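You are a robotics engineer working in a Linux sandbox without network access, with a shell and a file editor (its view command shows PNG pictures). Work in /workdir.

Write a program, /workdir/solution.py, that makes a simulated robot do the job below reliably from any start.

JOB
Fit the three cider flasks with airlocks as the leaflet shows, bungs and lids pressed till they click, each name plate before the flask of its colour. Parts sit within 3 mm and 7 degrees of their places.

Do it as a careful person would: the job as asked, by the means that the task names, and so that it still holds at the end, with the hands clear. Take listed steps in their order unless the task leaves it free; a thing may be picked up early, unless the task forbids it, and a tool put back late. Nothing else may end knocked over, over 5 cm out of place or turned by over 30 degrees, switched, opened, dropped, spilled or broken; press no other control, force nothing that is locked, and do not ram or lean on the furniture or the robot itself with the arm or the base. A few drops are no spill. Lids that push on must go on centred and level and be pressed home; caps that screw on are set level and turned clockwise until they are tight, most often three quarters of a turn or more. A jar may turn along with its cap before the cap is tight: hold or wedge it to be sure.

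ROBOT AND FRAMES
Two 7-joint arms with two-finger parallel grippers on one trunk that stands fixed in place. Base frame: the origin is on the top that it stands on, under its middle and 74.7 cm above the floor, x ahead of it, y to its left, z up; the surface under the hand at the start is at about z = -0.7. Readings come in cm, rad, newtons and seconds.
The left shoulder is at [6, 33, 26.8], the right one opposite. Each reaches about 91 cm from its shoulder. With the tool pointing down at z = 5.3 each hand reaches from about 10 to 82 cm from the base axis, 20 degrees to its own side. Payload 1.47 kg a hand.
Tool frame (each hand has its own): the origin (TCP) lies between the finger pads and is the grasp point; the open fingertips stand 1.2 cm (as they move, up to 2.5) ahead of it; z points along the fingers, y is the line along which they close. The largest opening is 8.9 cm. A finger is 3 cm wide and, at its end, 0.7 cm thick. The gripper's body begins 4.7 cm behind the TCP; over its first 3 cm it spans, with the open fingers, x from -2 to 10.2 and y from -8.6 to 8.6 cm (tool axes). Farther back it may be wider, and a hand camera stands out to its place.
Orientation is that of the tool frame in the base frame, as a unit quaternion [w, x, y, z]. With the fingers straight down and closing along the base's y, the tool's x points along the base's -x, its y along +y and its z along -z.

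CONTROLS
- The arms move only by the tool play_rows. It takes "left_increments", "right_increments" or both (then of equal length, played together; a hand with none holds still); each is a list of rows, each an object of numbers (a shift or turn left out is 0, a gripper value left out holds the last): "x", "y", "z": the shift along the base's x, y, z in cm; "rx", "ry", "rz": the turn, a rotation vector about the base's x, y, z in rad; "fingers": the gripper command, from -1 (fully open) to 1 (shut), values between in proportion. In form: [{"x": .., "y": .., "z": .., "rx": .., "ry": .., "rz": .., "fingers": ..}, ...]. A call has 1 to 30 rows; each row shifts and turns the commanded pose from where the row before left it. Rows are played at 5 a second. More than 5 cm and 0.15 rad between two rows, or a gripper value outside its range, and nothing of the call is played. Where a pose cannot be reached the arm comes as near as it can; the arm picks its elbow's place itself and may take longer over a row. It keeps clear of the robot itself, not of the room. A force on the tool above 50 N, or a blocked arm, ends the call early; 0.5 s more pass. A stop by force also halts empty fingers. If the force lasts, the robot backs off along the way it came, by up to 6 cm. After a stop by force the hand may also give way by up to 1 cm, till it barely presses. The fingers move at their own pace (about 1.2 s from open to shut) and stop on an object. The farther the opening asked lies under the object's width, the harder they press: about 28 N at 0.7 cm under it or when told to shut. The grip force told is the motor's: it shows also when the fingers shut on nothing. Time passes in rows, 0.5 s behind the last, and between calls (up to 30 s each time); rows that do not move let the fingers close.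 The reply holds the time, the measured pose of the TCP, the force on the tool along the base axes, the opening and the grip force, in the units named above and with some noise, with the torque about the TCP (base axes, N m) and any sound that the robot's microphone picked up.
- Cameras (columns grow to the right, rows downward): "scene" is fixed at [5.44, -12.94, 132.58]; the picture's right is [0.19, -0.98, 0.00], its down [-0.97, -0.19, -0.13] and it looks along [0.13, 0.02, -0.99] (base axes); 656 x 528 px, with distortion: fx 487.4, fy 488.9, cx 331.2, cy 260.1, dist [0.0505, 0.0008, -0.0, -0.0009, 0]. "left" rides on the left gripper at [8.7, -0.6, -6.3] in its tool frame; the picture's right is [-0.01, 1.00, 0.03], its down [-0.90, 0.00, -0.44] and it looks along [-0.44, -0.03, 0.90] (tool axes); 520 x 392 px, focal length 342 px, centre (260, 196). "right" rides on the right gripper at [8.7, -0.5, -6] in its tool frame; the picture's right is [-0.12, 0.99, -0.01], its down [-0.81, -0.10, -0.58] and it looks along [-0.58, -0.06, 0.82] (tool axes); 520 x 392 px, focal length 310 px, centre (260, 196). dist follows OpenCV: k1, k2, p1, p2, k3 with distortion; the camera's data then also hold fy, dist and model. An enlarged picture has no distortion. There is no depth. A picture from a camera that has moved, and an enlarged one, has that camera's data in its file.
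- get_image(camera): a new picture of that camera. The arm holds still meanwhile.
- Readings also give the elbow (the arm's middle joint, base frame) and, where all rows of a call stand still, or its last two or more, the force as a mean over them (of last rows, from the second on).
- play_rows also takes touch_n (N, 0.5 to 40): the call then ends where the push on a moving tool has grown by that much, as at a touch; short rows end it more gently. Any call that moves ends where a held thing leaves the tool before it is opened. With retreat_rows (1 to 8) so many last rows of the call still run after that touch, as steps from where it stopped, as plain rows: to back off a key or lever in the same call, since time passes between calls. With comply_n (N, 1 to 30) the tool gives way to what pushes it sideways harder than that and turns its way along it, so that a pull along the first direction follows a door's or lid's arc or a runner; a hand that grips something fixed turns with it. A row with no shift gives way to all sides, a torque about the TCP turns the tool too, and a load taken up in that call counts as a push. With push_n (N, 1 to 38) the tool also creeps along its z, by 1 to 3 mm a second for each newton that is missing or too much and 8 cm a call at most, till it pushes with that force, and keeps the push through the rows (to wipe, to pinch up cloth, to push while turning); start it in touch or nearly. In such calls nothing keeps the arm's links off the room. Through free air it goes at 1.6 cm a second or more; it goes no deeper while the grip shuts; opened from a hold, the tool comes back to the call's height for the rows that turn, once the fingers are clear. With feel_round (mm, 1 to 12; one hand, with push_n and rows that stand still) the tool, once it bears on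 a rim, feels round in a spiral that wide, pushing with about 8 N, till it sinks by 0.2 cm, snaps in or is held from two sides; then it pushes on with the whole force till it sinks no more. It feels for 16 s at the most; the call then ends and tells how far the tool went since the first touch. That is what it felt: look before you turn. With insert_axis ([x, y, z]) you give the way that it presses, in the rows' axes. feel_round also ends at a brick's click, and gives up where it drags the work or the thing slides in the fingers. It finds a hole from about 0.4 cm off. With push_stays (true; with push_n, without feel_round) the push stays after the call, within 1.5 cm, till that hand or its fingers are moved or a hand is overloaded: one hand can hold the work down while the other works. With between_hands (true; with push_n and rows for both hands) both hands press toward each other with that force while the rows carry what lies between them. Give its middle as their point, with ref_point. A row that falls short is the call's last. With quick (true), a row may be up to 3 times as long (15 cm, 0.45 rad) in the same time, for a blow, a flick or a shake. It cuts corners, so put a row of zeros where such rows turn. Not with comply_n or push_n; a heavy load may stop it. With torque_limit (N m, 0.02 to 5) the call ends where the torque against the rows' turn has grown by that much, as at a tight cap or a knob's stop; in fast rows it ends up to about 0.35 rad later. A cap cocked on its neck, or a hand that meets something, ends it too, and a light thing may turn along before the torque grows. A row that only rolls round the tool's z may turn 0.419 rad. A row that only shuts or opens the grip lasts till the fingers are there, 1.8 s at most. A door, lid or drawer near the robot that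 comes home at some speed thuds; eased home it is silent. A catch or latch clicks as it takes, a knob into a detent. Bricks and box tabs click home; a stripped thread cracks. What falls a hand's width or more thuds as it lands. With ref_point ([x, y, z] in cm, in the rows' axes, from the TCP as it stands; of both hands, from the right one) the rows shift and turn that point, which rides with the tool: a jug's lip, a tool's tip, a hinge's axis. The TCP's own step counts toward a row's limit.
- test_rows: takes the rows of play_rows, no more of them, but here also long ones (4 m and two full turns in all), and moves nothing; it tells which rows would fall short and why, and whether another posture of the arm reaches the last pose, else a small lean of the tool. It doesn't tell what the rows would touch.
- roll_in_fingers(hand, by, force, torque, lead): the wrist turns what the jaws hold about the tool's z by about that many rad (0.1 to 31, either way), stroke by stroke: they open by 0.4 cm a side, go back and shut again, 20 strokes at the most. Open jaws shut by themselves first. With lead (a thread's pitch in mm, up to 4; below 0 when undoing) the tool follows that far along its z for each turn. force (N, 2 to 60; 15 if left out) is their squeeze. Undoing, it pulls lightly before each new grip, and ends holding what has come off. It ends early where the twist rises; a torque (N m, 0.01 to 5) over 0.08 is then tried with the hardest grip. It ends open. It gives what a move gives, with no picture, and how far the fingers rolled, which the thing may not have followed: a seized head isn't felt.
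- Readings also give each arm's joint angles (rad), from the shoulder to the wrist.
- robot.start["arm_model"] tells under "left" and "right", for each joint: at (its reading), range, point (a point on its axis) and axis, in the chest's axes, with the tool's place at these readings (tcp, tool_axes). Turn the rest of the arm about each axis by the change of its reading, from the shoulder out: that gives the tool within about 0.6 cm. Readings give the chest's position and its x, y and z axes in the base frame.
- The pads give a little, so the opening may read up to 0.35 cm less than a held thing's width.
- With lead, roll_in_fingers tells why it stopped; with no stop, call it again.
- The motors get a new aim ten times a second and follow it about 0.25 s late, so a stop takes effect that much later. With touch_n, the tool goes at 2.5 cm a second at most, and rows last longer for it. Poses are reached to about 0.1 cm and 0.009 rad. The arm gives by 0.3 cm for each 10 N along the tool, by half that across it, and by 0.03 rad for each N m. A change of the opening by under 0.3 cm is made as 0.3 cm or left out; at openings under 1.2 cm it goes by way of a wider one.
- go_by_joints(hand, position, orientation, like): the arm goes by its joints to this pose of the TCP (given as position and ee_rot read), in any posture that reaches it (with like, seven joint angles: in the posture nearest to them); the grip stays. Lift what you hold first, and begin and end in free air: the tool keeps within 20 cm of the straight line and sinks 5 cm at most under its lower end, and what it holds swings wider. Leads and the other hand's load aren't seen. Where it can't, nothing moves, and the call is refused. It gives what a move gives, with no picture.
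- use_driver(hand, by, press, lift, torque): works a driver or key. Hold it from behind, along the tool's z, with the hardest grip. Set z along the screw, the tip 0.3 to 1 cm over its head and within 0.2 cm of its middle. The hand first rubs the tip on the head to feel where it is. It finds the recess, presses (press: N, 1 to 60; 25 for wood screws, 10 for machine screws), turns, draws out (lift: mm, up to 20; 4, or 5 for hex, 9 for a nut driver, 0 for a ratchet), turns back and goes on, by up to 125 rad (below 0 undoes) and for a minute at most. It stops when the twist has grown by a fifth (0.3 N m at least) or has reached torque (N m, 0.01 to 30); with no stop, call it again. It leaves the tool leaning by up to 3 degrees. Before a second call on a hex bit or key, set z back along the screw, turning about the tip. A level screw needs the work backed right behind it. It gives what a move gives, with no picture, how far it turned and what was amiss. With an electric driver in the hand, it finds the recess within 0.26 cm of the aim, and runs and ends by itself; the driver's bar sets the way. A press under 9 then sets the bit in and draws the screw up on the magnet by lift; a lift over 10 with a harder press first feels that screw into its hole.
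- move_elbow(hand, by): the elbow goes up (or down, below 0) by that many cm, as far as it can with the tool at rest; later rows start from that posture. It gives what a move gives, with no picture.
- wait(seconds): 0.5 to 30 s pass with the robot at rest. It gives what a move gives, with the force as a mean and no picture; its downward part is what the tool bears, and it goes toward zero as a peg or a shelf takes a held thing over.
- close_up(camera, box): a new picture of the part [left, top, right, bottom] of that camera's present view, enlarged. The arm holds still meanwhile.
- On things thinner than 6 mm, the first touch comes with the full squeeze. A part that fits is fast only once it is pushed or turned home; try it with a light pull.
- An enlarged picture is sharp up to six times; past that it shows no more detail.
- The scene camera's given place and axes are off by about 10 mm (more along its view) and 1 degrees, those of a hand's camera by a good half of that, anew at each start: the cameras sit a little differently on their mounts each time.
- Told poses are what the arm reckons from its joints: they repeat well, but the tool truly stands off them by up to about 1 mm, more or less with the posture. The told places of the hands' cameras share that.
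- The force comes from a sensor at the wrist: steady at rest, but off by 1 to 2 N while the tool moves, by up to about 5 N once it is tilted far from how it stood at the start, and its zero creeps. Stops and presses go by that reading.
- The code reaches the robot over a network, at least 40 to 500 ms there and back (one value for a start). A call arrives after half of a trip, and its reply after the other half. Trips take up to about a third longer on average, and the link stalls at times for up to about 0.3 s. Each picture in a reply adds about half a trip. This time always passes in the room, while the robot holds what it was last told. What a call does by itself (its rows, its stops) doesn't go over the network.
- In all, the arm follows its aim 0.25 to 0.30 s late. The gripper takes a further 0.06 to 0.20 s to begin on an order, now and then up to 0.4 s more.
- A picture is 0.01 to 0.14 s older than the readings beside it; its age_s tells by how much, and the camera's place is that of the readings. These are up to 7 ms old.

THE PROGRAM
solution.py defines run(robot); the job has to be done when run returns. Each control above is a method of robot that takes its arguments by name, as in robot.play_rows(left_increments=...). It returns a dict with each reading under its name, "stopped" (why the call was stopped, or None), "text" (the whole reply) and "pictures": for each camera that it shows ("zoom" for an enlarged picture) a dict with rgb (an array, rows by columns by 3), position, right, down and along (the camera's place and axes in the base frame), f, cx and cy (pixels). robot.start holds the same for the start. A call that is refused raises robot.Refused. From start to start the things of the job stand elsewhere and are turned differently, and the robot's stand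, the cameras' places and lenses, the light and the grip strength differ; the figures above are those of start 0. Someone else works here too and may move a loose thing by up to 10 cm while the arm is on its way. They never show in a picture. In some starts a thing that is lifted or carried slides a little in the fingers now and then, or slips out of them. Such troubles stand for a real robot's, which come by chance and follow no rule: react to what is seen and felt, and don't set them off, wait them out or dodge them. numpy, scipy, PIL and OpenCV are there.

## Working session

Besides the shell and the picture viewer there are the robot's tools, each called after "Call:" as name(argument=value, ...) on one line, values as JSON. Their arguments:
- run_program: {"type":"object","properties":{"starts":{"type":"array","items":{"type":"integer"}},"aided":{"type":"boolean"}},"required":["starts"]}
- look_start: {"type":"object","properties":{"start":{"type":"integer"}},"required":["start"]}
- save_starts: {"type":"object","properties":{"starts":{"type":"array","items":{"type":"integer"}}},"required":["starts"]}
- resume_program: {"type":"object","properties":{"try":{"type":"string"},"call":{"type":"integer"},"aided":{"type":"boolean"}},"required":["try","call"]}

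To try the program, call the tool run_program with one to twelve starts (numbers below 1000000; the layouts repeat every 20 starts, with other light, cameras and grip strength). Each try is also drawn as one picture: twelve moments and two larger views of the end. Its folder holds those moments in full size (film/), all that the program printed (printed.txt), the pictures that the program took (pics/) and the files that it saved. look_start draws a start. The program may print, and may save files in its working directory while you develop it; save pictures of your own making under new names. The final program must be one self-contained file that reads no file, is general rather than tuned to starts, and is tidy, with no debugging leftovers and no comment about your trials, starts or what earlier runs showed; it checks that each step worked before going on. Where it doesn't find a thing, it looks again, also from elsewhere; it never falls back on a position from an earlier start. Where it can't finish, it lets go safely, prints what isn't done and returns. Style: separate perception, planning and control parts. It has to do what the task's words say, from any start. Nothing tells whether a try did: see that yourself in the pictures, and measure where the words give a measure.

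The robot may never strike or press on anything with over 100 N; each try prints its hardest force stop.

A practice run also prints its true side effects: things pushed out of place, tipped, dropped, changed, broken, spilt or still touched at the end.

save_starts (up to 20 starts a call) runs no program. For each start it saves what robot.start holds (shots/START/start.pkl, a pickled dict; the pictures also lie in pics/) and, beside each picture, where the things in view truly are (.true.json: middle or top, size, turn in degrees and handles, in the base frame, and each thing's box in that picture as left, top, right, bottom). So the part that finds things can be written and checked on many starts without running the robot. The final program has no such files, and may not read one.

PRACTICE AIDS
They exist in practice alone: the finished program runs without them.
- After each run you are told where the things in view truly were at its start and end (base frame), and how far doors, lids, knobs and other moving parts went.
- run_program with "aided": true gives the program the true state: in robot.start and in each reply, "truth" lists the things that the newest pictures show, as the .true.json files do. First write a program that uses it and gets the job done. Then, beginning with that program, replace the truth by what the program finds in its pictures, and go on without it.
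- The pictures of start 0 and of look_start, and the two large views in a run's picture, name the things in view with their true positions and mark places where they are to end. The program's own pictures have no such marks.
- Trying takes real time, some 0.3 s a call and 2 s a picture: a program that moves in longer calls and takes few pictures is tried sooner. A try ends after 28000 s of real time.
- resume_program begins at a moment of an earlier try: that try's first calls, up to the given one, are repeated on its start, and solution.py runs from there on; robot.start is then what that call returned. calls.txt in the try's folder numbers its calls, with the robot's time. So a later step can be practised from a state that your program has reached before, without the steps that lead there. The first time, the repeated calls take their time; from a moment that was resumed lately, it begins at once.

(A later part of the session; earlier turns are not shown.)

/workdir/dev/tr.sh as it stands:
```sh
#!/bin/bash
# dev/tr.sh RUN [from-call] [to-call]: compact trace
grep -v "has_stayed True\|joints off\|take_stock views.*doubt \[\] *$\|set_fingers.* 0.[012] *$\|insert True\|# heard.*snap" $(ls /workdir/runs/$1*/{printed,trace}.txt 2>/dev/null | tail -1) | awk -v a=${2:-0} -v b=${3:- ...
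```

View /workdir/tmp/a.jpg

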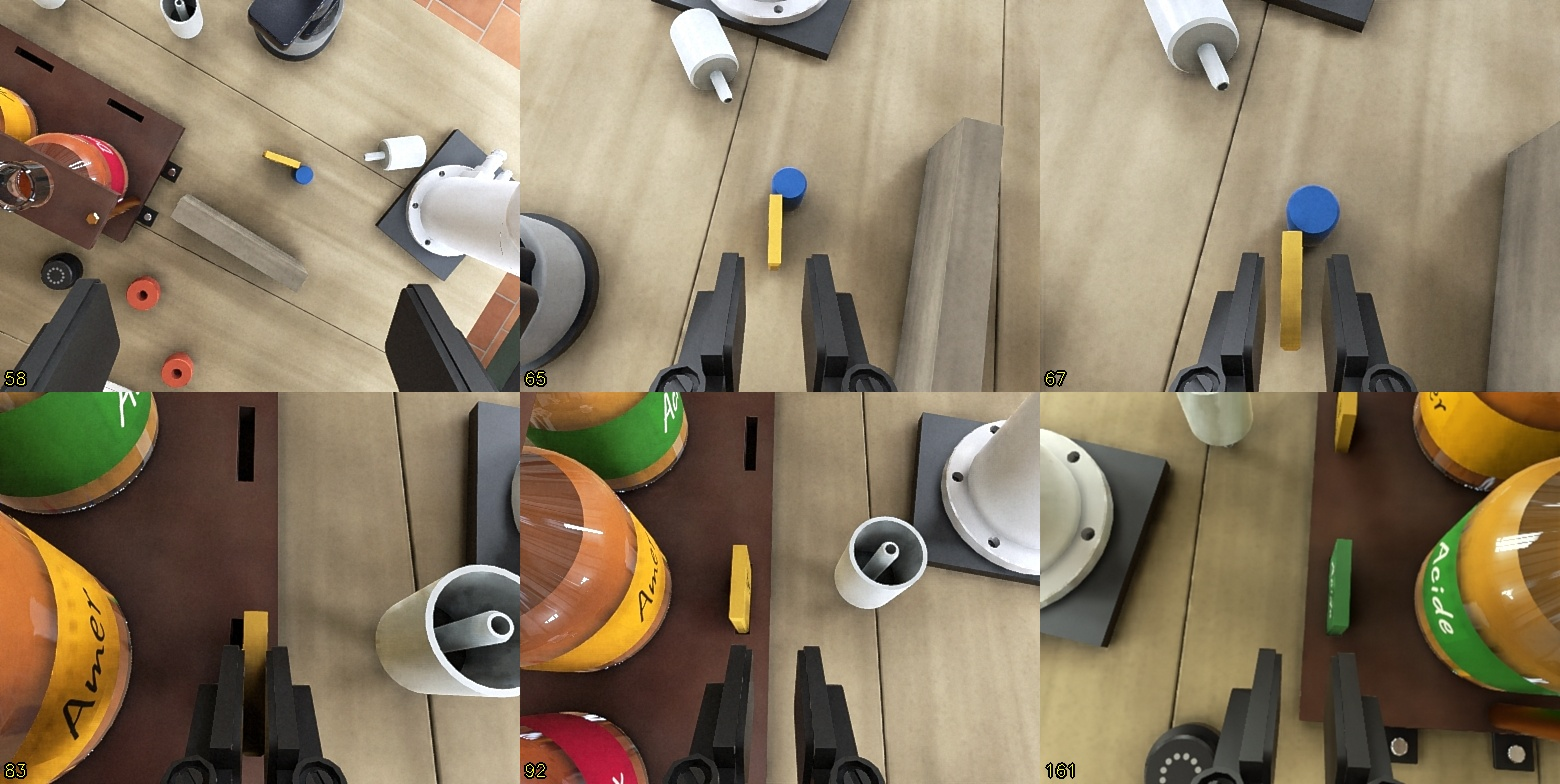

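```bash
cd /workdir; cat src/27_parts.py src/28_near.py
```

```text
# ======================================================================================
# Perception: finding the parts
# ======================================================================================

LEAST_LIKENESS = 0.2
GOOD_LIKENESS = 0.38
SURE_LIKENESS = 0.52
MOUTH_DARKNESS = 0.5  # how much darker than its rim the mouth of a bell is at least
WOOD_SPREAD = (0.07, 0.1, 0.45)  # of the bench's tint
REST_ROLLS = turned(X, [0, np.pi / 2, np.pi])  # the rest stands on its foot, its side or its top


def on_bench(view, world):
    """The pixels that show where a part can lie, or one that is not known yet."""
    rays = view.rays
    spots = view.eye + rays * ((world.table + 1 - view.eye[2]) / np.minimum(rays[..., 2:], -0.05))
    inside = world.over_bench(spots)
    tall = [thing for thing in world.screens() if thing.shape not in (BLOCK, REST, RACK)]
    return inside & view.uncovered([*tall, replace(world.rack, shape=Shape("flasks", RACK.solids[1:]))])


def colour_chances(view, world):
    """For each kind, the chance that a pixel has its colour and not that of the wood or of anything else."""
    def odds(tint, spread):
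        return np.exp(-0.5 * length((tints - np.float32(tint)) / np.float32(spread)) ** 2)

    if not view.chances:
        tints, bench = view.tints, on_bench(view, world)
        wood = np.median(tints[bench] if bench.mean() > 0.02 else tints.reshape(-1, 3), axis=0)
        against = odds(wood, WOOD_SPREAD) + 0.02
        view.chances = {kind: 1 - against / (against + odds(kind.tint + wood * Z, kind.tint_spread)) for kind in KINDS}
    return view.chances


def likeness(part, views, world):
    """How well the views agree with a part's edges and colour, from 0 to 1."""
    inside, beside = [[0.0]], [[0.0]]
    for view in views:
        chances, seen = colour_chances(view, world)[part.shape], view.uncovered([])
        rim = int(view.zoom(part)) + 2
        inside.append(chances[seen & view.silhouette([part])])
        beside.append(chances[seen & view.silhouette([part], rim) & ~view.silhouette([part], 1)])
    colour = np.concatenate(inside).mean() * ramp(np.concatenate(beside).mean(), 1.1, 0.3)
    return support(part, views, world.things()) * np.sqrt(colour)


def likely_spots(kind, views, masks, world):
    """Places over the bench where the views show a patch of a kind's colour."""
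    frame, cells = shifted(MAP_CORNER + (world.table + 0.6 * kind.height) * Z), tuple(2 * MAP_SIZE)
    patches, weights = [], []
    for view, mask in zip(views, masks):
        plan = view.seen_from_above(colour_chances(view, world)[kind] * mask, frame, cells, 0.5)
        patches.append(np.maximum(cv2.GaussianBlur(plan, (0, 0), 3.0) - 1.5 * cv2.blur(plan, (25, 25)), 0))
        weights.append(view.seen_from_above(mask, frame, cells, 0.5))
    scores = mean_of_views(patches, weights) + 0.3 * np.max(patches, axis=0) - 0.04
    return [carried(frame, (column / 2, row / 2, 0)) for row, column in peaks_of(scores, 12, 9)]


def attitudes(kind):
    """The ways in which a part can rest, in groups that differ in tilt; the upright ones come first."""
    if not kind.is_round:
        return [turned(Z, full_circle(9) / 2), turned(Z, full_circle(3) / 4) @ turned(X, -np.pi / 2)]
    return [turned(Z, full_circle(10 if tilt % 180 else 1)) @ turned(X, -np.radians(tilt)) for tilt in (0, *kind.tilts)]


def best_views(thing, views, world, share=0.6):
    """The three sharpest views that show a good share of a thing."""
    views = sorted(views, key=lambda view: -view.zoom(thing))
    showing = (view for view in views
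               if view.shows(thing.corners).any() and share_shown(thing, [view], world.things()) > share)
    return list(itertools.islice(showing, 3))


def name_upright(plate, views):
    """A fallen plate, turned about its middle so that its name reads the right way up."""
    face = np.mgrid[-1.9:2:0.1, 0:1, -1.9:2:0.1].reshape(3, -1).T
    ink = np.zeros(len(face))
    for view in views:
        points = plate.to_world(face + plate.shape.middle + np.copysign(0.4, plate.to_local(view.eye)[1]) * Y)
        colours = sampled(view.rgb, view.project(points)[None])[0]
        ink += length(colours - np.median(colours, axis=0))
    spins = turned(Y, full_circle(4))
    heights = face @ spins[:, :3, 2].T + plate.shape.middle[2]
    return turned_over(plate, spins[np.argmax(ink @ ramp(np.abs(heights - NAME_HEIGHT), 0.9, 0.3))])


def mouth_at_foot(bell, views):
    """A bell, turned end for end if that puts its foot where the views show its dark mouth."""
    rings, evidence = np.multiply.outer((0.4, 1.1), level_direction(full_circle(16))), 0.0
    for view in views:
        facing = unit(view.eye - bell.middle) @ bell.pose[:3, 2]
        colours = sampled(view.rgb, view.project(bell.to_world(rings + BELL.height * (facing > 0) * Z)))
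        middle, rim = np.median(tints_of(colours)[..., 2], axis=1)
        evidence += facing * ramp(abs(facing), 0.2, 0.5) * (rim - middle - MOUTH_DARKNESS)
    return turned_over(bell, turned(X, np.pi)) if evidence > 0 else bell


def right_way_round(part, views):
    """Settles which end of a part is which, where its outline does not tell."""
    if part.shape is BELL:
        return mouth_at_foot(part, views)
    return part if part.shape.is_round or is_upright(part) else name_upright(part, views)


def accounts(kind, spot, views, world):
    """For each tilt at which a part can rest, the one that best fits the views near a spot, and its likeness."""
    size = world.rack.scale
    views = best_views(resting(kind, size, np.eye(4), world.floor_at(spot), spot), views, world)
    for group in attitudes(kind) if views else ():
        in_block = not kind.is_round and group[0, 2, 2] > 0.5
        floors = {world.table + BLOCK_FLOOR} if in_block else {world.table, world.floor_at(spot)}
        guesses = [resting(kind, size, attitude, floor, spot) for attitude in group for floor in floors]
        part, _ = best_fit(guesses, views, world.things(), sliding(0.9, 0.2 if len(group) > 1 else 0.0))
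        if share_shown(part, views, world.things()) > 0.5:
            part = right_way_round(part, views)
            yield part, likeness(part, views, world)


def propped_up(guesses, views, world):
    """The best account of a part that lies askew on something or leans against it, and its likeness.

    Its height is left as guessed unless there are several views.
    """
    rise = 0.8 * (len(views) > 1)
    raised = [replace(guess, pose=shifted(height * Z) @ guess.pose) for guess in guesses for height in {0, 2 * rise}]
    part, _ = best_fit(raised, views, world.things(), freedom([0.8 * X, 0.8 * Y, rise * Z], 0.25 * np.eye(3)))
    part = right_way_round(part, views)
    return part, likeness(part, views, world) * (part.corners[:, 2].min() > world.table - 0.4)


def part_at(kind, spot, views, world):
    """The part of a kind that the views show near a spot, and its likeness.

    In doubt it stands upright, unless something has gone missing nearby.
    """
    may_have_fallen = world.has_loss_near(spot)
    best, score, guesses = None, 0.0, []
    for part, like in accounts(kind, spot, views, world):
        guesses.append(part)
        if like > (1.3 if best and is_upright(best) and not may_have_fallen else 1.0) * score:
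            best, score = part, like
        if score > SURE_LIKENESS and not may_have_fallen:
            break
    if may_have_fallen and LEAST_LIKENESS / 2 < score < SURE_LIKENESS:
        views = best_views(best, views, world)
        part, like = propped_up(guesses, views, world) if len(views) > 1 else (None, 0.0)
        if like > max(1.3 * score, GOOD_LIKENESS):
            return part, like
    return best, score


def parts_at_seats(kind, views, world):
    """The parts of a kind that lie on seats over which something has been lost, each with its likeness."""
    found = {}
    for flask in range(len(FLASK_XS)):
        seat = world.seat(kind, flask)
        if (kind, flask) not in world.fitted and any(length((seat.middle - loss)[:2]) < 6 for loss in world.losses):
            if seen := best_views(seat, views, world, 0.4):
                part, like = propped_up([seat], seen, world)
                found |= {part: like} if like > LEAST_LIKENESS else {}
    return found


def explained(part, others, views):
    """Whether most of what the views show of a part is accounted for by others."""
    bodies = [view.silhouette([part]) for view in views]
    shared = sum((body & view.silhouette(others)).sum() for body, view in zip(bodies, views))
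    return shared >= 0.45 * np.sum(bodies)


def find_parts(kinds, views, world):
    """The parts of some kinds that the views show besides the known ones, each with its likeness, the surest first."""
    masks = [on_bench(view, world) for view in views]
    found, kept = {}, {}
    for kind in sorted(kinds, key=lambda kind: (not kind.is_round, kind is CUP)):
        found |= parts_at_seats(kind, views, world)
        for spot in likely_spots(kind, views, masks, world):
            if not any(like > SURE_LIKENESS and length(part.middle - spot) < 2.5 for part, like in found.items()):
                part, like = part_at(kind, spot, views, world)
                if like > LEAST_LIKENESS:
                    found[part] = like
    for part in sorted(found, key=found.get, reverse=True):
        if not explained(part, [*kept, *world.parts(*KINDS)], best_views(part, views, world, 0.4)):
            kept[part] = found[part]
    return kept


def furniture_guesses(shape, views, world):
    """Poses in which the leaflet, the block or the rest might stand."""
    size = world.rack.scale
    if shape is BLOCK:
        return [Thing(BLOCK, at_level(plate.pose, world.table) @ shifted(slot * size * X), size)
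                for plate in world.parts(*PLATES) if is_upright(plate) for slot in BLOCK_SLOTS]
    if shape is LEAFLET:
        masks = [view.uncovered(world.screens()) for view in views]
        model = resting(LEAFLET, 1.0, world.rack.pose, world.table)
        guesses = outline_matches(model, views, masks, np.radians(np.arange(-30, 31, 3)))
    else:
        masks = [on_bench(view, world) & view.uncovered(world.screens()) for view in views]
        models = [resting(REST, size, roll, world.table) for roll in REST_ROLLS]
        guesses = itertools.chain(*zip(*(outline_matches(model, views, masks) for model in models)))
    return [guess for guess in guesses if world.over_bench(0.7 * guess.corners + 0.3 * guess.middle).all()][:10]


def rests_around(rest, world):
    """Guesses all round a match for the rest, which may have been made on its shadow or on the wrong holes."""
    heading = turned(Z, np.arctan2(rest.pose[1, 0], rest.pose[0, 0]))
    return [resting(REST, rest.scale, heading @ roll, world.table, rest.middle + carried(heading, (along, across, 0)))
            for roll in REST_ROLLS for along in (-6.6, -3.3, 0, 3.3, 6.6) for across in (-4, -2, 0, 2, 4)]


def overlap(thing, other):
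    """Whether a corner of one thing lies deep in the other, or a good share of the first one does."""
    deepest = min(other.distance(thing.corners).min(), thing.distance(other.corners).min())
    return deepest < -1 or np.mean(other.distance(thing.to_world(thing.shape.solids[0].core)) < 0.1) > 0.15


def contrast(thing, view):
    """How much a thing's tint differs from that of the wood round it, in units of the wood's own spread."""
    body, halo = view.silhouette([thing]), view.silhouette([thing], int(2 * view.zoom(thing)) + 1)
    return length((np.median(view.tints[body], axis=0) - np.median(view.tints[halo & ~body], axis=0)) / WOOD_SPREAD)


def best_furniture(guesses, views, world):
    """The guess that fits best, with its likeness. It counts less if little seen, or coloured like the bench."""
    found, screens = {}, world.screens()
    for guess in guesses:
        is_leaflet = guess.shape is LEAFLET
        if seen := best_views(guess, views, world, 0.3 if is_leaflet else 0.5):
            thing, score = best_fit([guess], seen, screens, sliding(1.2, 0.05, growth=0.04 * is_leaflet), 1.5)
            if not any(overlap(thing, other) for other in screens):
                stands_out = np.mean([contrast(thing, view) for view in seen])
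                sights = share_shown(thing, seen, screens)
                wooden = (0.85 + 0.35 * ramp(stands_out, 0.3, 0.6)) * sights / (sights + 0.5)
                found[thing] = score * (0.7 * ramp(stands_out, 0.5, 1.5) if is_leaflet else wooden)
    return dict(sorted(found.items(), key=lambda pair: -pair[1])[:1])


def find_furniture(shape, views, world):
    """The best match for the leaflet, the block or the rest, with its likeness."""
    found = best_furniture(furniture_guesses(shape, views, world), views, world)
    for _ in range(2 if found and shape is REST else 0):
        found = best_furniture([*found, *rests_around(*found, world)], views, world) or found
    return found


def take_stock(world, views):
    """Adds to the world what the views surely show. Returns the doubtful things, the likeliest first."""
    found = {}
    for shapes in ([LEAFLET], KINDS, [BLOCK], [REST]):
        if wanted := [shape for shape in shapes if world.missing(shape)]:
            found |= find_parts(wanted, views, world) if shapes is KINDS else find_furniture(*wanted, views, world)
            world.admit([thing for thing, like in found.items() if like > GOOD_LIKENESS])
    return [thing for thing in sorted(found, key=found.get, reverse=True) if found[thing] <= GOOD_LIKENESS]


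# ======================================================================================
# Perception: close looks
# ======================================================================================


def second_thoughts(part, like, view, world):
    """A part and its likeness, or another account of it that fits a close view clearly better."""
    rivals = dict(accounts(part.shape, part.middle, [view], world))
    askew, askew_like = propped_up([part, *rivals], [view], world)
    doubt = 1.5 if is_upright(part) and not world.has_loss_near(part.middle) else 1.15
    best = max([(part, 1.15 * like), *rivals.items(), (askew, askew_like / doubt)], key=lambda pair: pair[1])[0]
    return best, likeness(best, [view], world)


def follow_up(world, view, wanted):
    """Corrects a wanted part and the things near it by a fresh view, and forgets those that are gone."""
    colour_chances(view, world)
    for thing in sorted(world.loose, key=view.zoom, reverse=True):
        needed = 0.25 if thing is wanted else 0.7
        if view.zoom(thing) > 10 and share_shown(thing, [view], world.screens()) > needed:
            is_part = thing.shape in KINDS
            can_turn = not (is_part and thing.shape.is_round and abs(thing.pose[2, 2]) > 0.8)
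            seen, score = best_fit([thing], [view], world.screens(), sliding(0.4, 0.25 / thing.radius * can_turn))
            seen = right_way_round(seen, [view]) if thing is wanted else seen
            score = likeness(seen, [view], world) if is_part else score
            if thing is wanted and score < SURE_LIKENESS:
                seen, score = second_thoughts(seen, score, view, world.without(thing))
            if score < LEAST_LIKENESS:
                world.lose(thing)
            elif is_part:
                thing.pose = seen.pose


def has_stayed(part, view, world):
    """Whether a part is, for all that a view shows, where it was seen a moment ago."""
    if share_shown(part, [view], world.screens()) < 0.25:
        return True
    colour_chances(view, world)
    seen, _ = best_fit([part], [view], world.screens(), sliding(0.3))
    return length(seen.middle - part.middle) < 0.6 and likeness(seen, [view], world) > LEAST_LIKENESS / 2


def squeezed(part, view):
    """A held part as it looks: the fingers flatten a rubber bung."""
    if part.shape is not BUNG:
        return part
    closing = inverse(part.pose) @ view.tool[:, 1]
    flattening = 1 - (view.arm.opening + PAD_GIVE) / np.ptp(part.corners @ view.tool[:3, 1])
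    return replace(part, shape=BUNG.carried(np.eye(4) - flattening * np.outer(closing, closing)))


def find_held(part, view):
    """A part in the fingers, which may have slid or swung from where it was taken.

    The simplest account that fits is preferred. The size of a hard round part tells its distance, too.
    """
    if view.arm.opening < EDGE_ON_WIDTH:
        return part
    x, y, z = view.tool[:3, :3].T
    model, across = squeezed(part, view), unit(np.cross(y, part.middle - view.eye))
    steady, score = best_fit([model], [view], (), freedom([0.15 * across, 0.1 * y], 0.002 * np.eye(3)))
    slid, slid_score = best_fit([model], [view], (), freedom([0.6 * x, 0.1 * y, 0.6 * z], 0.002 * np.eye(3)))
    swung, swung_score = best_fit([model, slid], [view], (), freedom([0.6 * x, 0.1 * y, 0.6 * z], [0.2 * y]))
    has_slid = slid_score > 1.2 * score or abs((steady.middle - model.middle) @ across) > 0.2
    held = slid if has_slid and slid_score > 0.95 * score else steady
    held = swung if swung_score > 1.2 * max(score, slid_score) else held
    if part.shape in (CUP, BELL, LID):
        held = settle(held, [view], (), freedom(0.3 * np.eye(3)), (2.5, 1.5, 1.2, 1.0))
    return replace(part, pose=held.pose)


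def assembly(world):
    """The rack and what has been fitted to it, as one thing; the bells are hidden in their cups."""
    shapes = [RACK] + [kind.carried(shifted((FLASK_XS[flask], *kind.seat)))
                       for kind, flask in world.fitted if kind is not BELL]
    whole = Shape("assembly", [solid for shape in shapes for solid in shape.solids],
                  [mark for shape in shapes for mark in shape.marks])
    return replace(world.rack, shape=whole)


def find_standing(plate, view, world):
    """A plate that is known to stand upright between the fingers, but not how far along them."""
    colour_chances(view, world)
    along, across, _ = plate.pose[:3, :3].T
    guesses = [replace(plate, pose=shifted(shift * along) @ plate.pose) for shift in (0.0, -0.8, 0.8)]
    return best_fit(guesses, [view], (), freedom([0.5 * along, 0.1 * across]))[0]


def find_seated(seat, view, world):
    """The part that a view shows at or next to a seat, or None. In doubt it stands upright."""
    colour_chances(view, world)
    offset = rack_offset(view, world, seat)
    expected = [replace(seat, pose=offset @ seat.pose)]
    part, score = best_fit(expected, [view], world.screens(), sliding(0.25))
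    if seat.shape is not BELL:  # of which too little is in view to tell its height or tilt
        cocked, cocked_score = best_fit(expected, [view], world.screens(), freedom(0.3 * np.eye(3), 0.15 * np.eye(3)))
        part = cocked if cocked_score > 1.25 * score else part
    if likeness(part, [view], world) > LEAST_LIKENESS:
        return replace(part, pose=inverse(offset) @ part.pose)
    return None


def rack_offset(view, world, part):
    """The motion that takes the rack from where it is thought to be to where a view shows it behind a part.

    For a bell or a lid, only its cup counts. Down at the plates, too little is in view to tell the height.
    """
    if part.shape in (BELL, LID):
        cups = [world.seat(CUP, flask) for flask in range(len(FLASK_XS))]
        landmark, free = min(cups, key=lambda cup: length(cup.middle - part.middle)), sliding(0.2)
    else:
        landmark = assembly(world)
        free = freedom(0.2 * np.eye(3), 0.004 * np.eye(3)) if part.shape in AIRLOCK else sliding(0.15, 0.004)
    return fit(landmark, [view], [part, *world.fixtures], free).pose @ inverse(landmark.pose)
```

```bash
cd /workdir/dev; python liddrop.py 054 2>&1 | tail -40; ./tr.sh 054_start221 325 531 | cut -c1-170
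```

```text
220 531 r s1.06 t+14 w4.25 lid [-0.06 -0.08] 0 fall 0.7 bell [+0.00 +0.00] shift [+0.00 +0.00] 0 end [+0.08 -0.06]
220 565 r s1.06 t +0 w4.47 lid [+0.06 +0.06] 0 fall 0.6 bell [+0.09 -0.03] shift [+0.00 +0.00] 0 end [+0.09 -0.03]
220 606 r s1.06 t +0 w4.47 lid [+0.04 -0.09] 1 fall 0.6 bell [+0.04 -0.09] shift [+0.00 +0.00] 0 end [+0.04 -0.09]
221 452 l s0.92 t +0 w4.39 lid [+0.06 -0.02] 0 fall 0.7 bell [+0.14 +0.04] shift [+0.00 +0.00] 0 end [+0.05 +0.09]
221 484 l s0.92 t +0 w4.24 lid [+0.02 +0.01] 0 fall 0.6 bell [+0.00 +0.00] shift [+0.27 +0.08] 5 end [+0.41 +0.12]
221 521 l s0.92 t +0 w4.41 lid [+0.02 +0.00] 0 fall 0.7 bell [+0.10 +0.00] shift [+0.00 +0.00] 0 end [+0.10 +0.00]
224 665 r s1.01 t +0 w4.38 lid [-0.10 +0.06] 0 fall 0.6 bell [-0.10 +0.10] shift [+0.00 +0.00] 0 end [-0.20 -0.01]
224 697 r s1.01 t-14 w4.22 lid [-0.05 +0.07] 0 fall 0.6 bell [-0.08 -0.05] shift [+0.00 +0.00] 0 end [-0.17 -0.11]
226 387 r s0.93 t +0 w4.41 lid [+0.02 +0.00] 0 fall 0.6 bell [+0.00 +0.00] shift [+0.00 +0.00] 0 end [-0.10 +0.01]
226 418 r s0.93 t +0 w4.15 lid [+0.02 +0.03] 0 fall 0.7 bell [+0.00 +0.00] shift [+0.00 +0.00] 0 end [-0.04 +0.09]
226 446 r s0.93 t +0 w4.24 lid [-0.09 +0.04] 0 fall 0.6 bell [+0.00 +0.00] shift [+0.00 +0.00] 0 end [+0.09 -0.04]
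227 402 l s0.93 t +0 w4.22 lid [-0.00 -0.02] 0 fall 0.6 bell [-0.01 -0.14] shift [+0.00 +0.00] 0 end [-0.07 -0.07]
227 434 r s0.93 t +0 w4.14 lid [+0.06 -0.06] 0 fall 0.7 bell [+0.07 +0.07] shift [+0.00 +0.00] 0 end [+0.00 +0.00]
227 485 r s0.93 t +0 w4.38 lid [+0.12 +0.01] 0 fall 0.7 bell [+0.07 +0.07] shift [+0.00 +0.00] 0 end [+0.00 +0.00]
228 462 r s0.96 t +0 w4.18 lid [-0.00 +0.07] 0 fall 0.5 bell [+0.10 +0.02] shift [+0.00 +0.00] 0 end [+0.02 -0.10]
228 512 l s0.96 t +0 w4.07 lid [+0.01 +0.00] 1 fall 0.6 bell [+0.05 +0.08] shift [-0.05 -0.08] 0 end [+0.08 -0.05]
228 546 l s0.96 t +0 w4.31 lid [-0.03 -0.00] 0 fall 0.7 bell [-0.14 +0.01] shift [+0.00 +0.00] 0 end [-0.14 +0.01]
229 388 r s1.07 t +0 w4.49 lid [+0.04 +0.02] 0 fall 0.7 bell [+0.09 +0.03] shift [+0.00 +0.00] 0 end [+0.00 +0.00]
229 416 r s1.07 t +0 w4.54 lid [-0.01 -0.01] 0 fall 0.7 bell [+0.06 +0.08] shift [+0.00 +0.00] 0 end [+0.06 +0.08]
229 448 r s1.07 t +0 w4.14 lid [-0.04 -0.09] 0 fall 0.7 bell [+0.00 +0.00] shift [+0.00 +0.00] 0 end [-0.01 +0.10]
230 358 r s0.93 t +0 w4.45 lid [-0.09 -0.05] 0 fall 0.6 bell [+0.00 +0.00] shift [+0.00 +0.00] 0 end [+0.00 +0.00]
230 399 l s0.93 t +0 w4.00 lid [+0.08 -0.05] 0 fall 0.6 bell [+0.14 -0.04] shift [+0.00 +0.00] 0 end [+0.09 +0.05]
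234 459 r s1.00 t +0 w4.41 lid [-0.00 +0.02] 0 fall 0.6 bell [-0.10 +0.01] shift [+0.00 +0.00] 0 end [-0.10 +0.01]
235 464 r s1.04 t+15 w4.22 lid [-0.01 +0.02] 0 fall 0.7 bell [+0.09 +0.04] shift [+0.00 +0.00] 0 end [+0.09 +0.04]
235 501 r s1.04 t+14 w4.22 lid [-0.02 +0.02] 0 fall 0.6 bell [+0.00 +0.00] shift [+0.14 +0.02] 0 end [+0.22 -0.04]
235 530 r s1.04 t +0 w4.41 lid [-0.05 -0.02] 0 fall 0.6 bell [-0.04 +0.09] shift [+0.00 +0.00] 0 end [+0.00 +0.00]
237 499 l s0.97 t +0 w4.42 lid [-0.07 +0.11] 1 fall 0.7 bell [+0.01 +0.10] shift [+0.00 +0.00] 0 end [-0.09 +0.11]
237 539 r s0.97 t +0 w3.92 lid [+0.06 -0.04] 1 fall 0.6 bell [+0.00 +0.00] shift [+0.00 +0.00] 0 end [+0.00 +0.00]
237 598 r s0.97 t+14 w4.04 lid [+0.02 -0.05] 1 fall 0.7 bell [+0.06 +0.08] shift [+0.00 +0.00] 0 end [-0.08 +0.06]
238 388 r s0.96 t +0 w4.17 lid [+0.03 -0.09] 0 fall 0.7 bell [+0.04 -0.09] shift [+0.00 +0.00] 0 end [+0.08 -0.18]
238 425 l s0.96 t +0 w4.37 lid [+0.09 +0.04] 1 fall 0.8 bell [+0.00 +0.00] shift [+0.00 +0.00] 0 end [+0.04 -0.09]
238 455 r s0.96 t +0 w4.46 lid [-0.02 +0.00] 0 fall 0.7 bell [+0.10 +0.01] shift [-0.10 -0.01] 0 end [+0.01 -0.10]
 325 621 sink 4.0 -> -0.04 c3 
 326 622 sink 12 -> -0.01 c3 
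 330 626 rack_offset [0.01 -0.07 -0.08] 
 330 626 find_seated [-0. -0.03 0.]/0 err[0.11 -0.09 0.04]/0 
 331 628 ==== left bell@[66.01 58.55 0.89]/0 w2.3 tilt 0->0 seat True 
 336 636 follow_up bell@[65.96 58.33 0.89]/0 err[0.16 0.03 -0.01]/0 s1.00 l0.63
 338 641 has_stayed False 
Setback: the bell has been moved.
 342 648 look_at [65.96 58.33 1.23] 
 344 651 look_at [65.96 58.33 1.23] 
 345 654 ==== left bell@[65.39 48.88 0.89]/0 w2.3 tilt 0->0 seat True 
 349 662 follow_up bell@[65.38 49.02 0.89]/0 err[-0.12 0.32 -0.01]/0 s1.00 l0.58
 354 671 set_fingers 1.58 -> 2.31 16.9 
 361 682 find_held moved [-0.05 -0.25 0.11] 0.1deg err[0.02 0.33 -0.13]/0 
 361 682 rack_offset [0.02 0.31 0.] 
 364 687 centre [0.02 -0.01 -0.06] 
 368 690 rack_offset [0.03 0.29 0.] 
 368 690 find_seated [0. -0.02 -0.]/0 err[0.02 0.04 0.03]/0 
 369 692 ==== left bell@[72.94 32.03 0.89]/0 w2.3 tilt 0->0 seat True 
 373 698 follow_up bell@[72.87 32.26 0.89]/0 err[-0.03 0.36 -0.01]/0 s1.00 l0.60
 378 707 set_fingers 1.58 -> 2.31 17.8 
 385 716 find_held moved [-0.08 -0.25 0.08] 0.1deg err[-0.11 0.34 -0.13]/1 
 385 716 rack_offset [-0.02 0.36 0.] 
 394 727 centre [-0.01 -0.03 0.05] 
 398 731 rack_offset [-0. 0.33 0.] 
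 398 731 find_seated [0.02 -0.01 -0.]/0 err[0.04 -0.03 0.03]/0 
 399 732 ==== left bell@[75.82 16.43 0.89]/0 w2.3 tilt 15->15 seat True 
 403 738 follow_up bell@[75.84 16.34 0.89]/0 err[0.14 0.34 -0.01]/0 s1.00 l0.57
 408 748 set_fingers 1.58 -> 2.20 16.5 
 415 756 find_held moved [-0.03 -0.25 0.14] 0.0deg err[0.14 0.32 -0.06]/1 
 415 756 rack_offset [0.04 0.23 0.] 
 424 767 centre [-0.01 -0.03 0.02] 
 428 771 rack_offset [0. 0.22 0.] 
 428 771 find_seated [-0.01 -0.07 -0.]/0 err[0.1 -0.03 0.03]/0 
 429 772 ==== left lid@[63.36 9.65 0.38]/0 w4.0 tilt 0->0 seat True 
 433 779 follow_up lid@[63.32 9.92 0.38]/0 err[0.22 0.32 -0.02]/0 s1.00 l0.49
 438 789 set_fingers 2.47 -> 4.05 27.7 
 445 798 find_held moved [-0.02 -0.25 0.13] 0.0deg err[0.21 0.28 -0.13]/0 
 445 798 rack_offset [0.13 0.28 -0.] 
 451 804 centre [-0.01 0.01 -0.01] 
 456 813 sink 40 -> -0.05 c4 
 456 813 press_home None c4 
 460 817 ==== left lid@[46.61 -3.45 0.38]/0 w4.0 tilt 0->0 seat True 
 464 823 follow_up lid@[46.7 -3.17 0.38]/0 err[0.3 0.23 -0.02]/0 s1.00 l0.54
 469 832 set_fingers 2.47 -> 3.92 27.5 
 476 841 find_held moved [-0.02 -0.25 0.15] 0.0deg err[0.17 0.33 -0.13]/0 
 476 841 rack_offset [0.14 0.31 0.] 
 483 850 centre [0.03 0. -0.07] 
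 488 859 sink 40 -> -0.10 c5 
 488 859 press_home None c5 
 492 863 ==== left lid@[9.99 -12.18 0.38]/0 w4.0 tilt 0->0 seat True 
 496 870 follow_up lid@[10.1 -12.27 0.38]/0 err[0.2 -0.17 -0.02]/0 s1.00 l0.58
 501 879 set_fingers 2.47 -> 4.07 28.1 
 508 888 find_held moved [-0.04 -0.24 0.13] 0.0deg err[0.23 0.1 -0.06]/0 
 508 888 rack_offset [0.11 0.05 0.] 
 520 900 centre [0.02 0.02 0.05] 
 525 909 sink 40 -> 0.02 c6 
 525 909 press_home None c6 
All three flasks are fitted.
 # calls 531 pics 79 sim 918 robot wall 787 own 388
```

```bash
cd /workdir; cat dev/liddrop.py dev/lidpress.py; cat dev/x_dev.py | head -120
```

```text
"""true shift of the bell when a lid is let go and pressed, in the tool's level axes"""
from off import *
np.set_printoptions(formatter={'float':lambda x:'%+.2f'%x})
for run in sys.argv[1:]:
  for d in sorted(glob.glob(f'/workdir/runs/{run}*')):
    try: L=pickle.load(open(d+'/log.pkl','rb'))
    except Exception: continue
    C=L['calls']
    for i,(n,k,r) in enumerate(C):
        if n!='play_rows' or not isinstance(r,dict) or not isinstance(C[i-1][2],dict): continue
        h='left' if 'left_increments' in k else 'right'
        if 'fingers' not in k[h+'_increments'][0]: continue
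        p=np.array(r[h+'_position'])
        def tr(j): return {t['name'].split()[-1]:t for t in C[j][2].get('truth') or [] if length((t['centre']-p)[:2])<3 and t['centre'][2]>12}
        a,b=tr(i-1),tr(i)
        if 'lid' not in a or 'cup' not in a or C[i-1][2][h+'_gripper_force']<5: continue
        w,x,y,z=r[h+'_ee_rot']; M=Rotation.from_quat([x,y,z,w]).as_matrix(); yy=unit(M[:,1]*(1,1,0)); xx=np.cross(yy,-Z); A=np.array([xx,yy,Z]).T
        j0=max(j for j in range(i) if C[j][0]=='get_image')+1
        rel=np.mean([np.subtract(tr(j)['lid']['centre'],C[j][2][h+'_position']) for j in range(j0,i)],0)
        S=lambda u,v:(np.subtract(u['centre'],v['centre'])@A)[:2]
        e=tr(min(i+5,len(C)-1)); s=L['worlds'][max(L['worlds'])]['rack'][2]
        print(d[-3:],i+1,h[0],'s%.2f'%s,'t%+3d'%np.degrees(np.arcsin(M[:,2]@xx)),'w%.2f'%(C[i-1][2][h+'_gripper_width']/s),'lid',((rel+C[i-1][2][h+'_position']-a['cup']['centre'])@A)[:2],a['lid']['tilt'],'fall %.1f'%(a['lid']['centre'][2]-b['lid']['centre'][2]),
              *(['bell',S(a['bell'],a['cup']),'shift',S(b['bell'],a['bell']),b['bell']['tilt'],'end',S(e['bell'],e['cup'])] if 'bell' in a and 'bell' in e else []))
"""true shift of the bell call by call while a lid is put on"""
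from off import *
for run in sys.argv[1:]:
  for d in sorted(glob.glob(f'/workdir/runs/{run}*')):
    R=Run(d.split('/')[-1]); C=R.L['calls']
    for i,(n,k,r) in enumerate(C):
        if isinstance(r,dict) and 'snap' in str(r.get('heard')):
            h='left' if 'left_increments' in k else 'right'; p=np.array(r[h+'_position'])
            def tr(j): return {t['name'].split()[-1]:t for t in C[j][2].get('truth') or [] if length((t['centre']-p)[:2])<2.5 and t['centre'][2]>12}
            j0=max(j for j in range(i) if C[j][0]=='get_image')+1; T=tr(j0)
            if not {'bell','cup','lid'}<=set(T): continue
            f=lambda a,b:'%+.1f,%+.1f'%tuple(np.subtract(a['centre'],b['centre'])[:2])
            print(d[-12:],j0+1,'w%.2f'%(C[j0][2][h+'_gripper_width']/R.world(i).rack.scale),'lid',f(T['lid'],T['cup']),'t',T['lid']['tilt'],'yaw%3d'%((T['lid']['yaw']-T['cup']['yaw'])%360),'bell',f(T['bell'],T['cup']),'|',' '.join(f"{C[j][1].get('touch_n',C[j][1].get('push_n',''))}:{f(tr(j)['bell'],tr(j-1)['bell'])}/{(tr(j)['bell']['yaw']-tr(j-1)['bell']['yaw']):.0f}/{(tr(j)['cup']['yaw']-tr(j-1)['cup']['yaw']):.0f}" for j in range(j0+1,i+2)).replace('+0.0,+0.0','0'),'| end',f(tr(i+1)['bell'],tr(i+1)['cup']))
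_run = run
def run(robot):
    import sys; sys.path.insert(0,'/workdir/dev')
    from rec import Rec, watchdog
    import trace_dev
    watchdog(2700); out=sys.stdout; sys.stdout=open('trace.txt','w')
    try:
        robot=Rec(robot); trace_dev.install(globals(),robot)
        try: _run(robot)
        finally: robot.save()
    finally:
        sys.stdout.close(); sys.stdout=out
        print(''.join(l for l in open('trace.txt') if l[0].isalpha()),end='')
```

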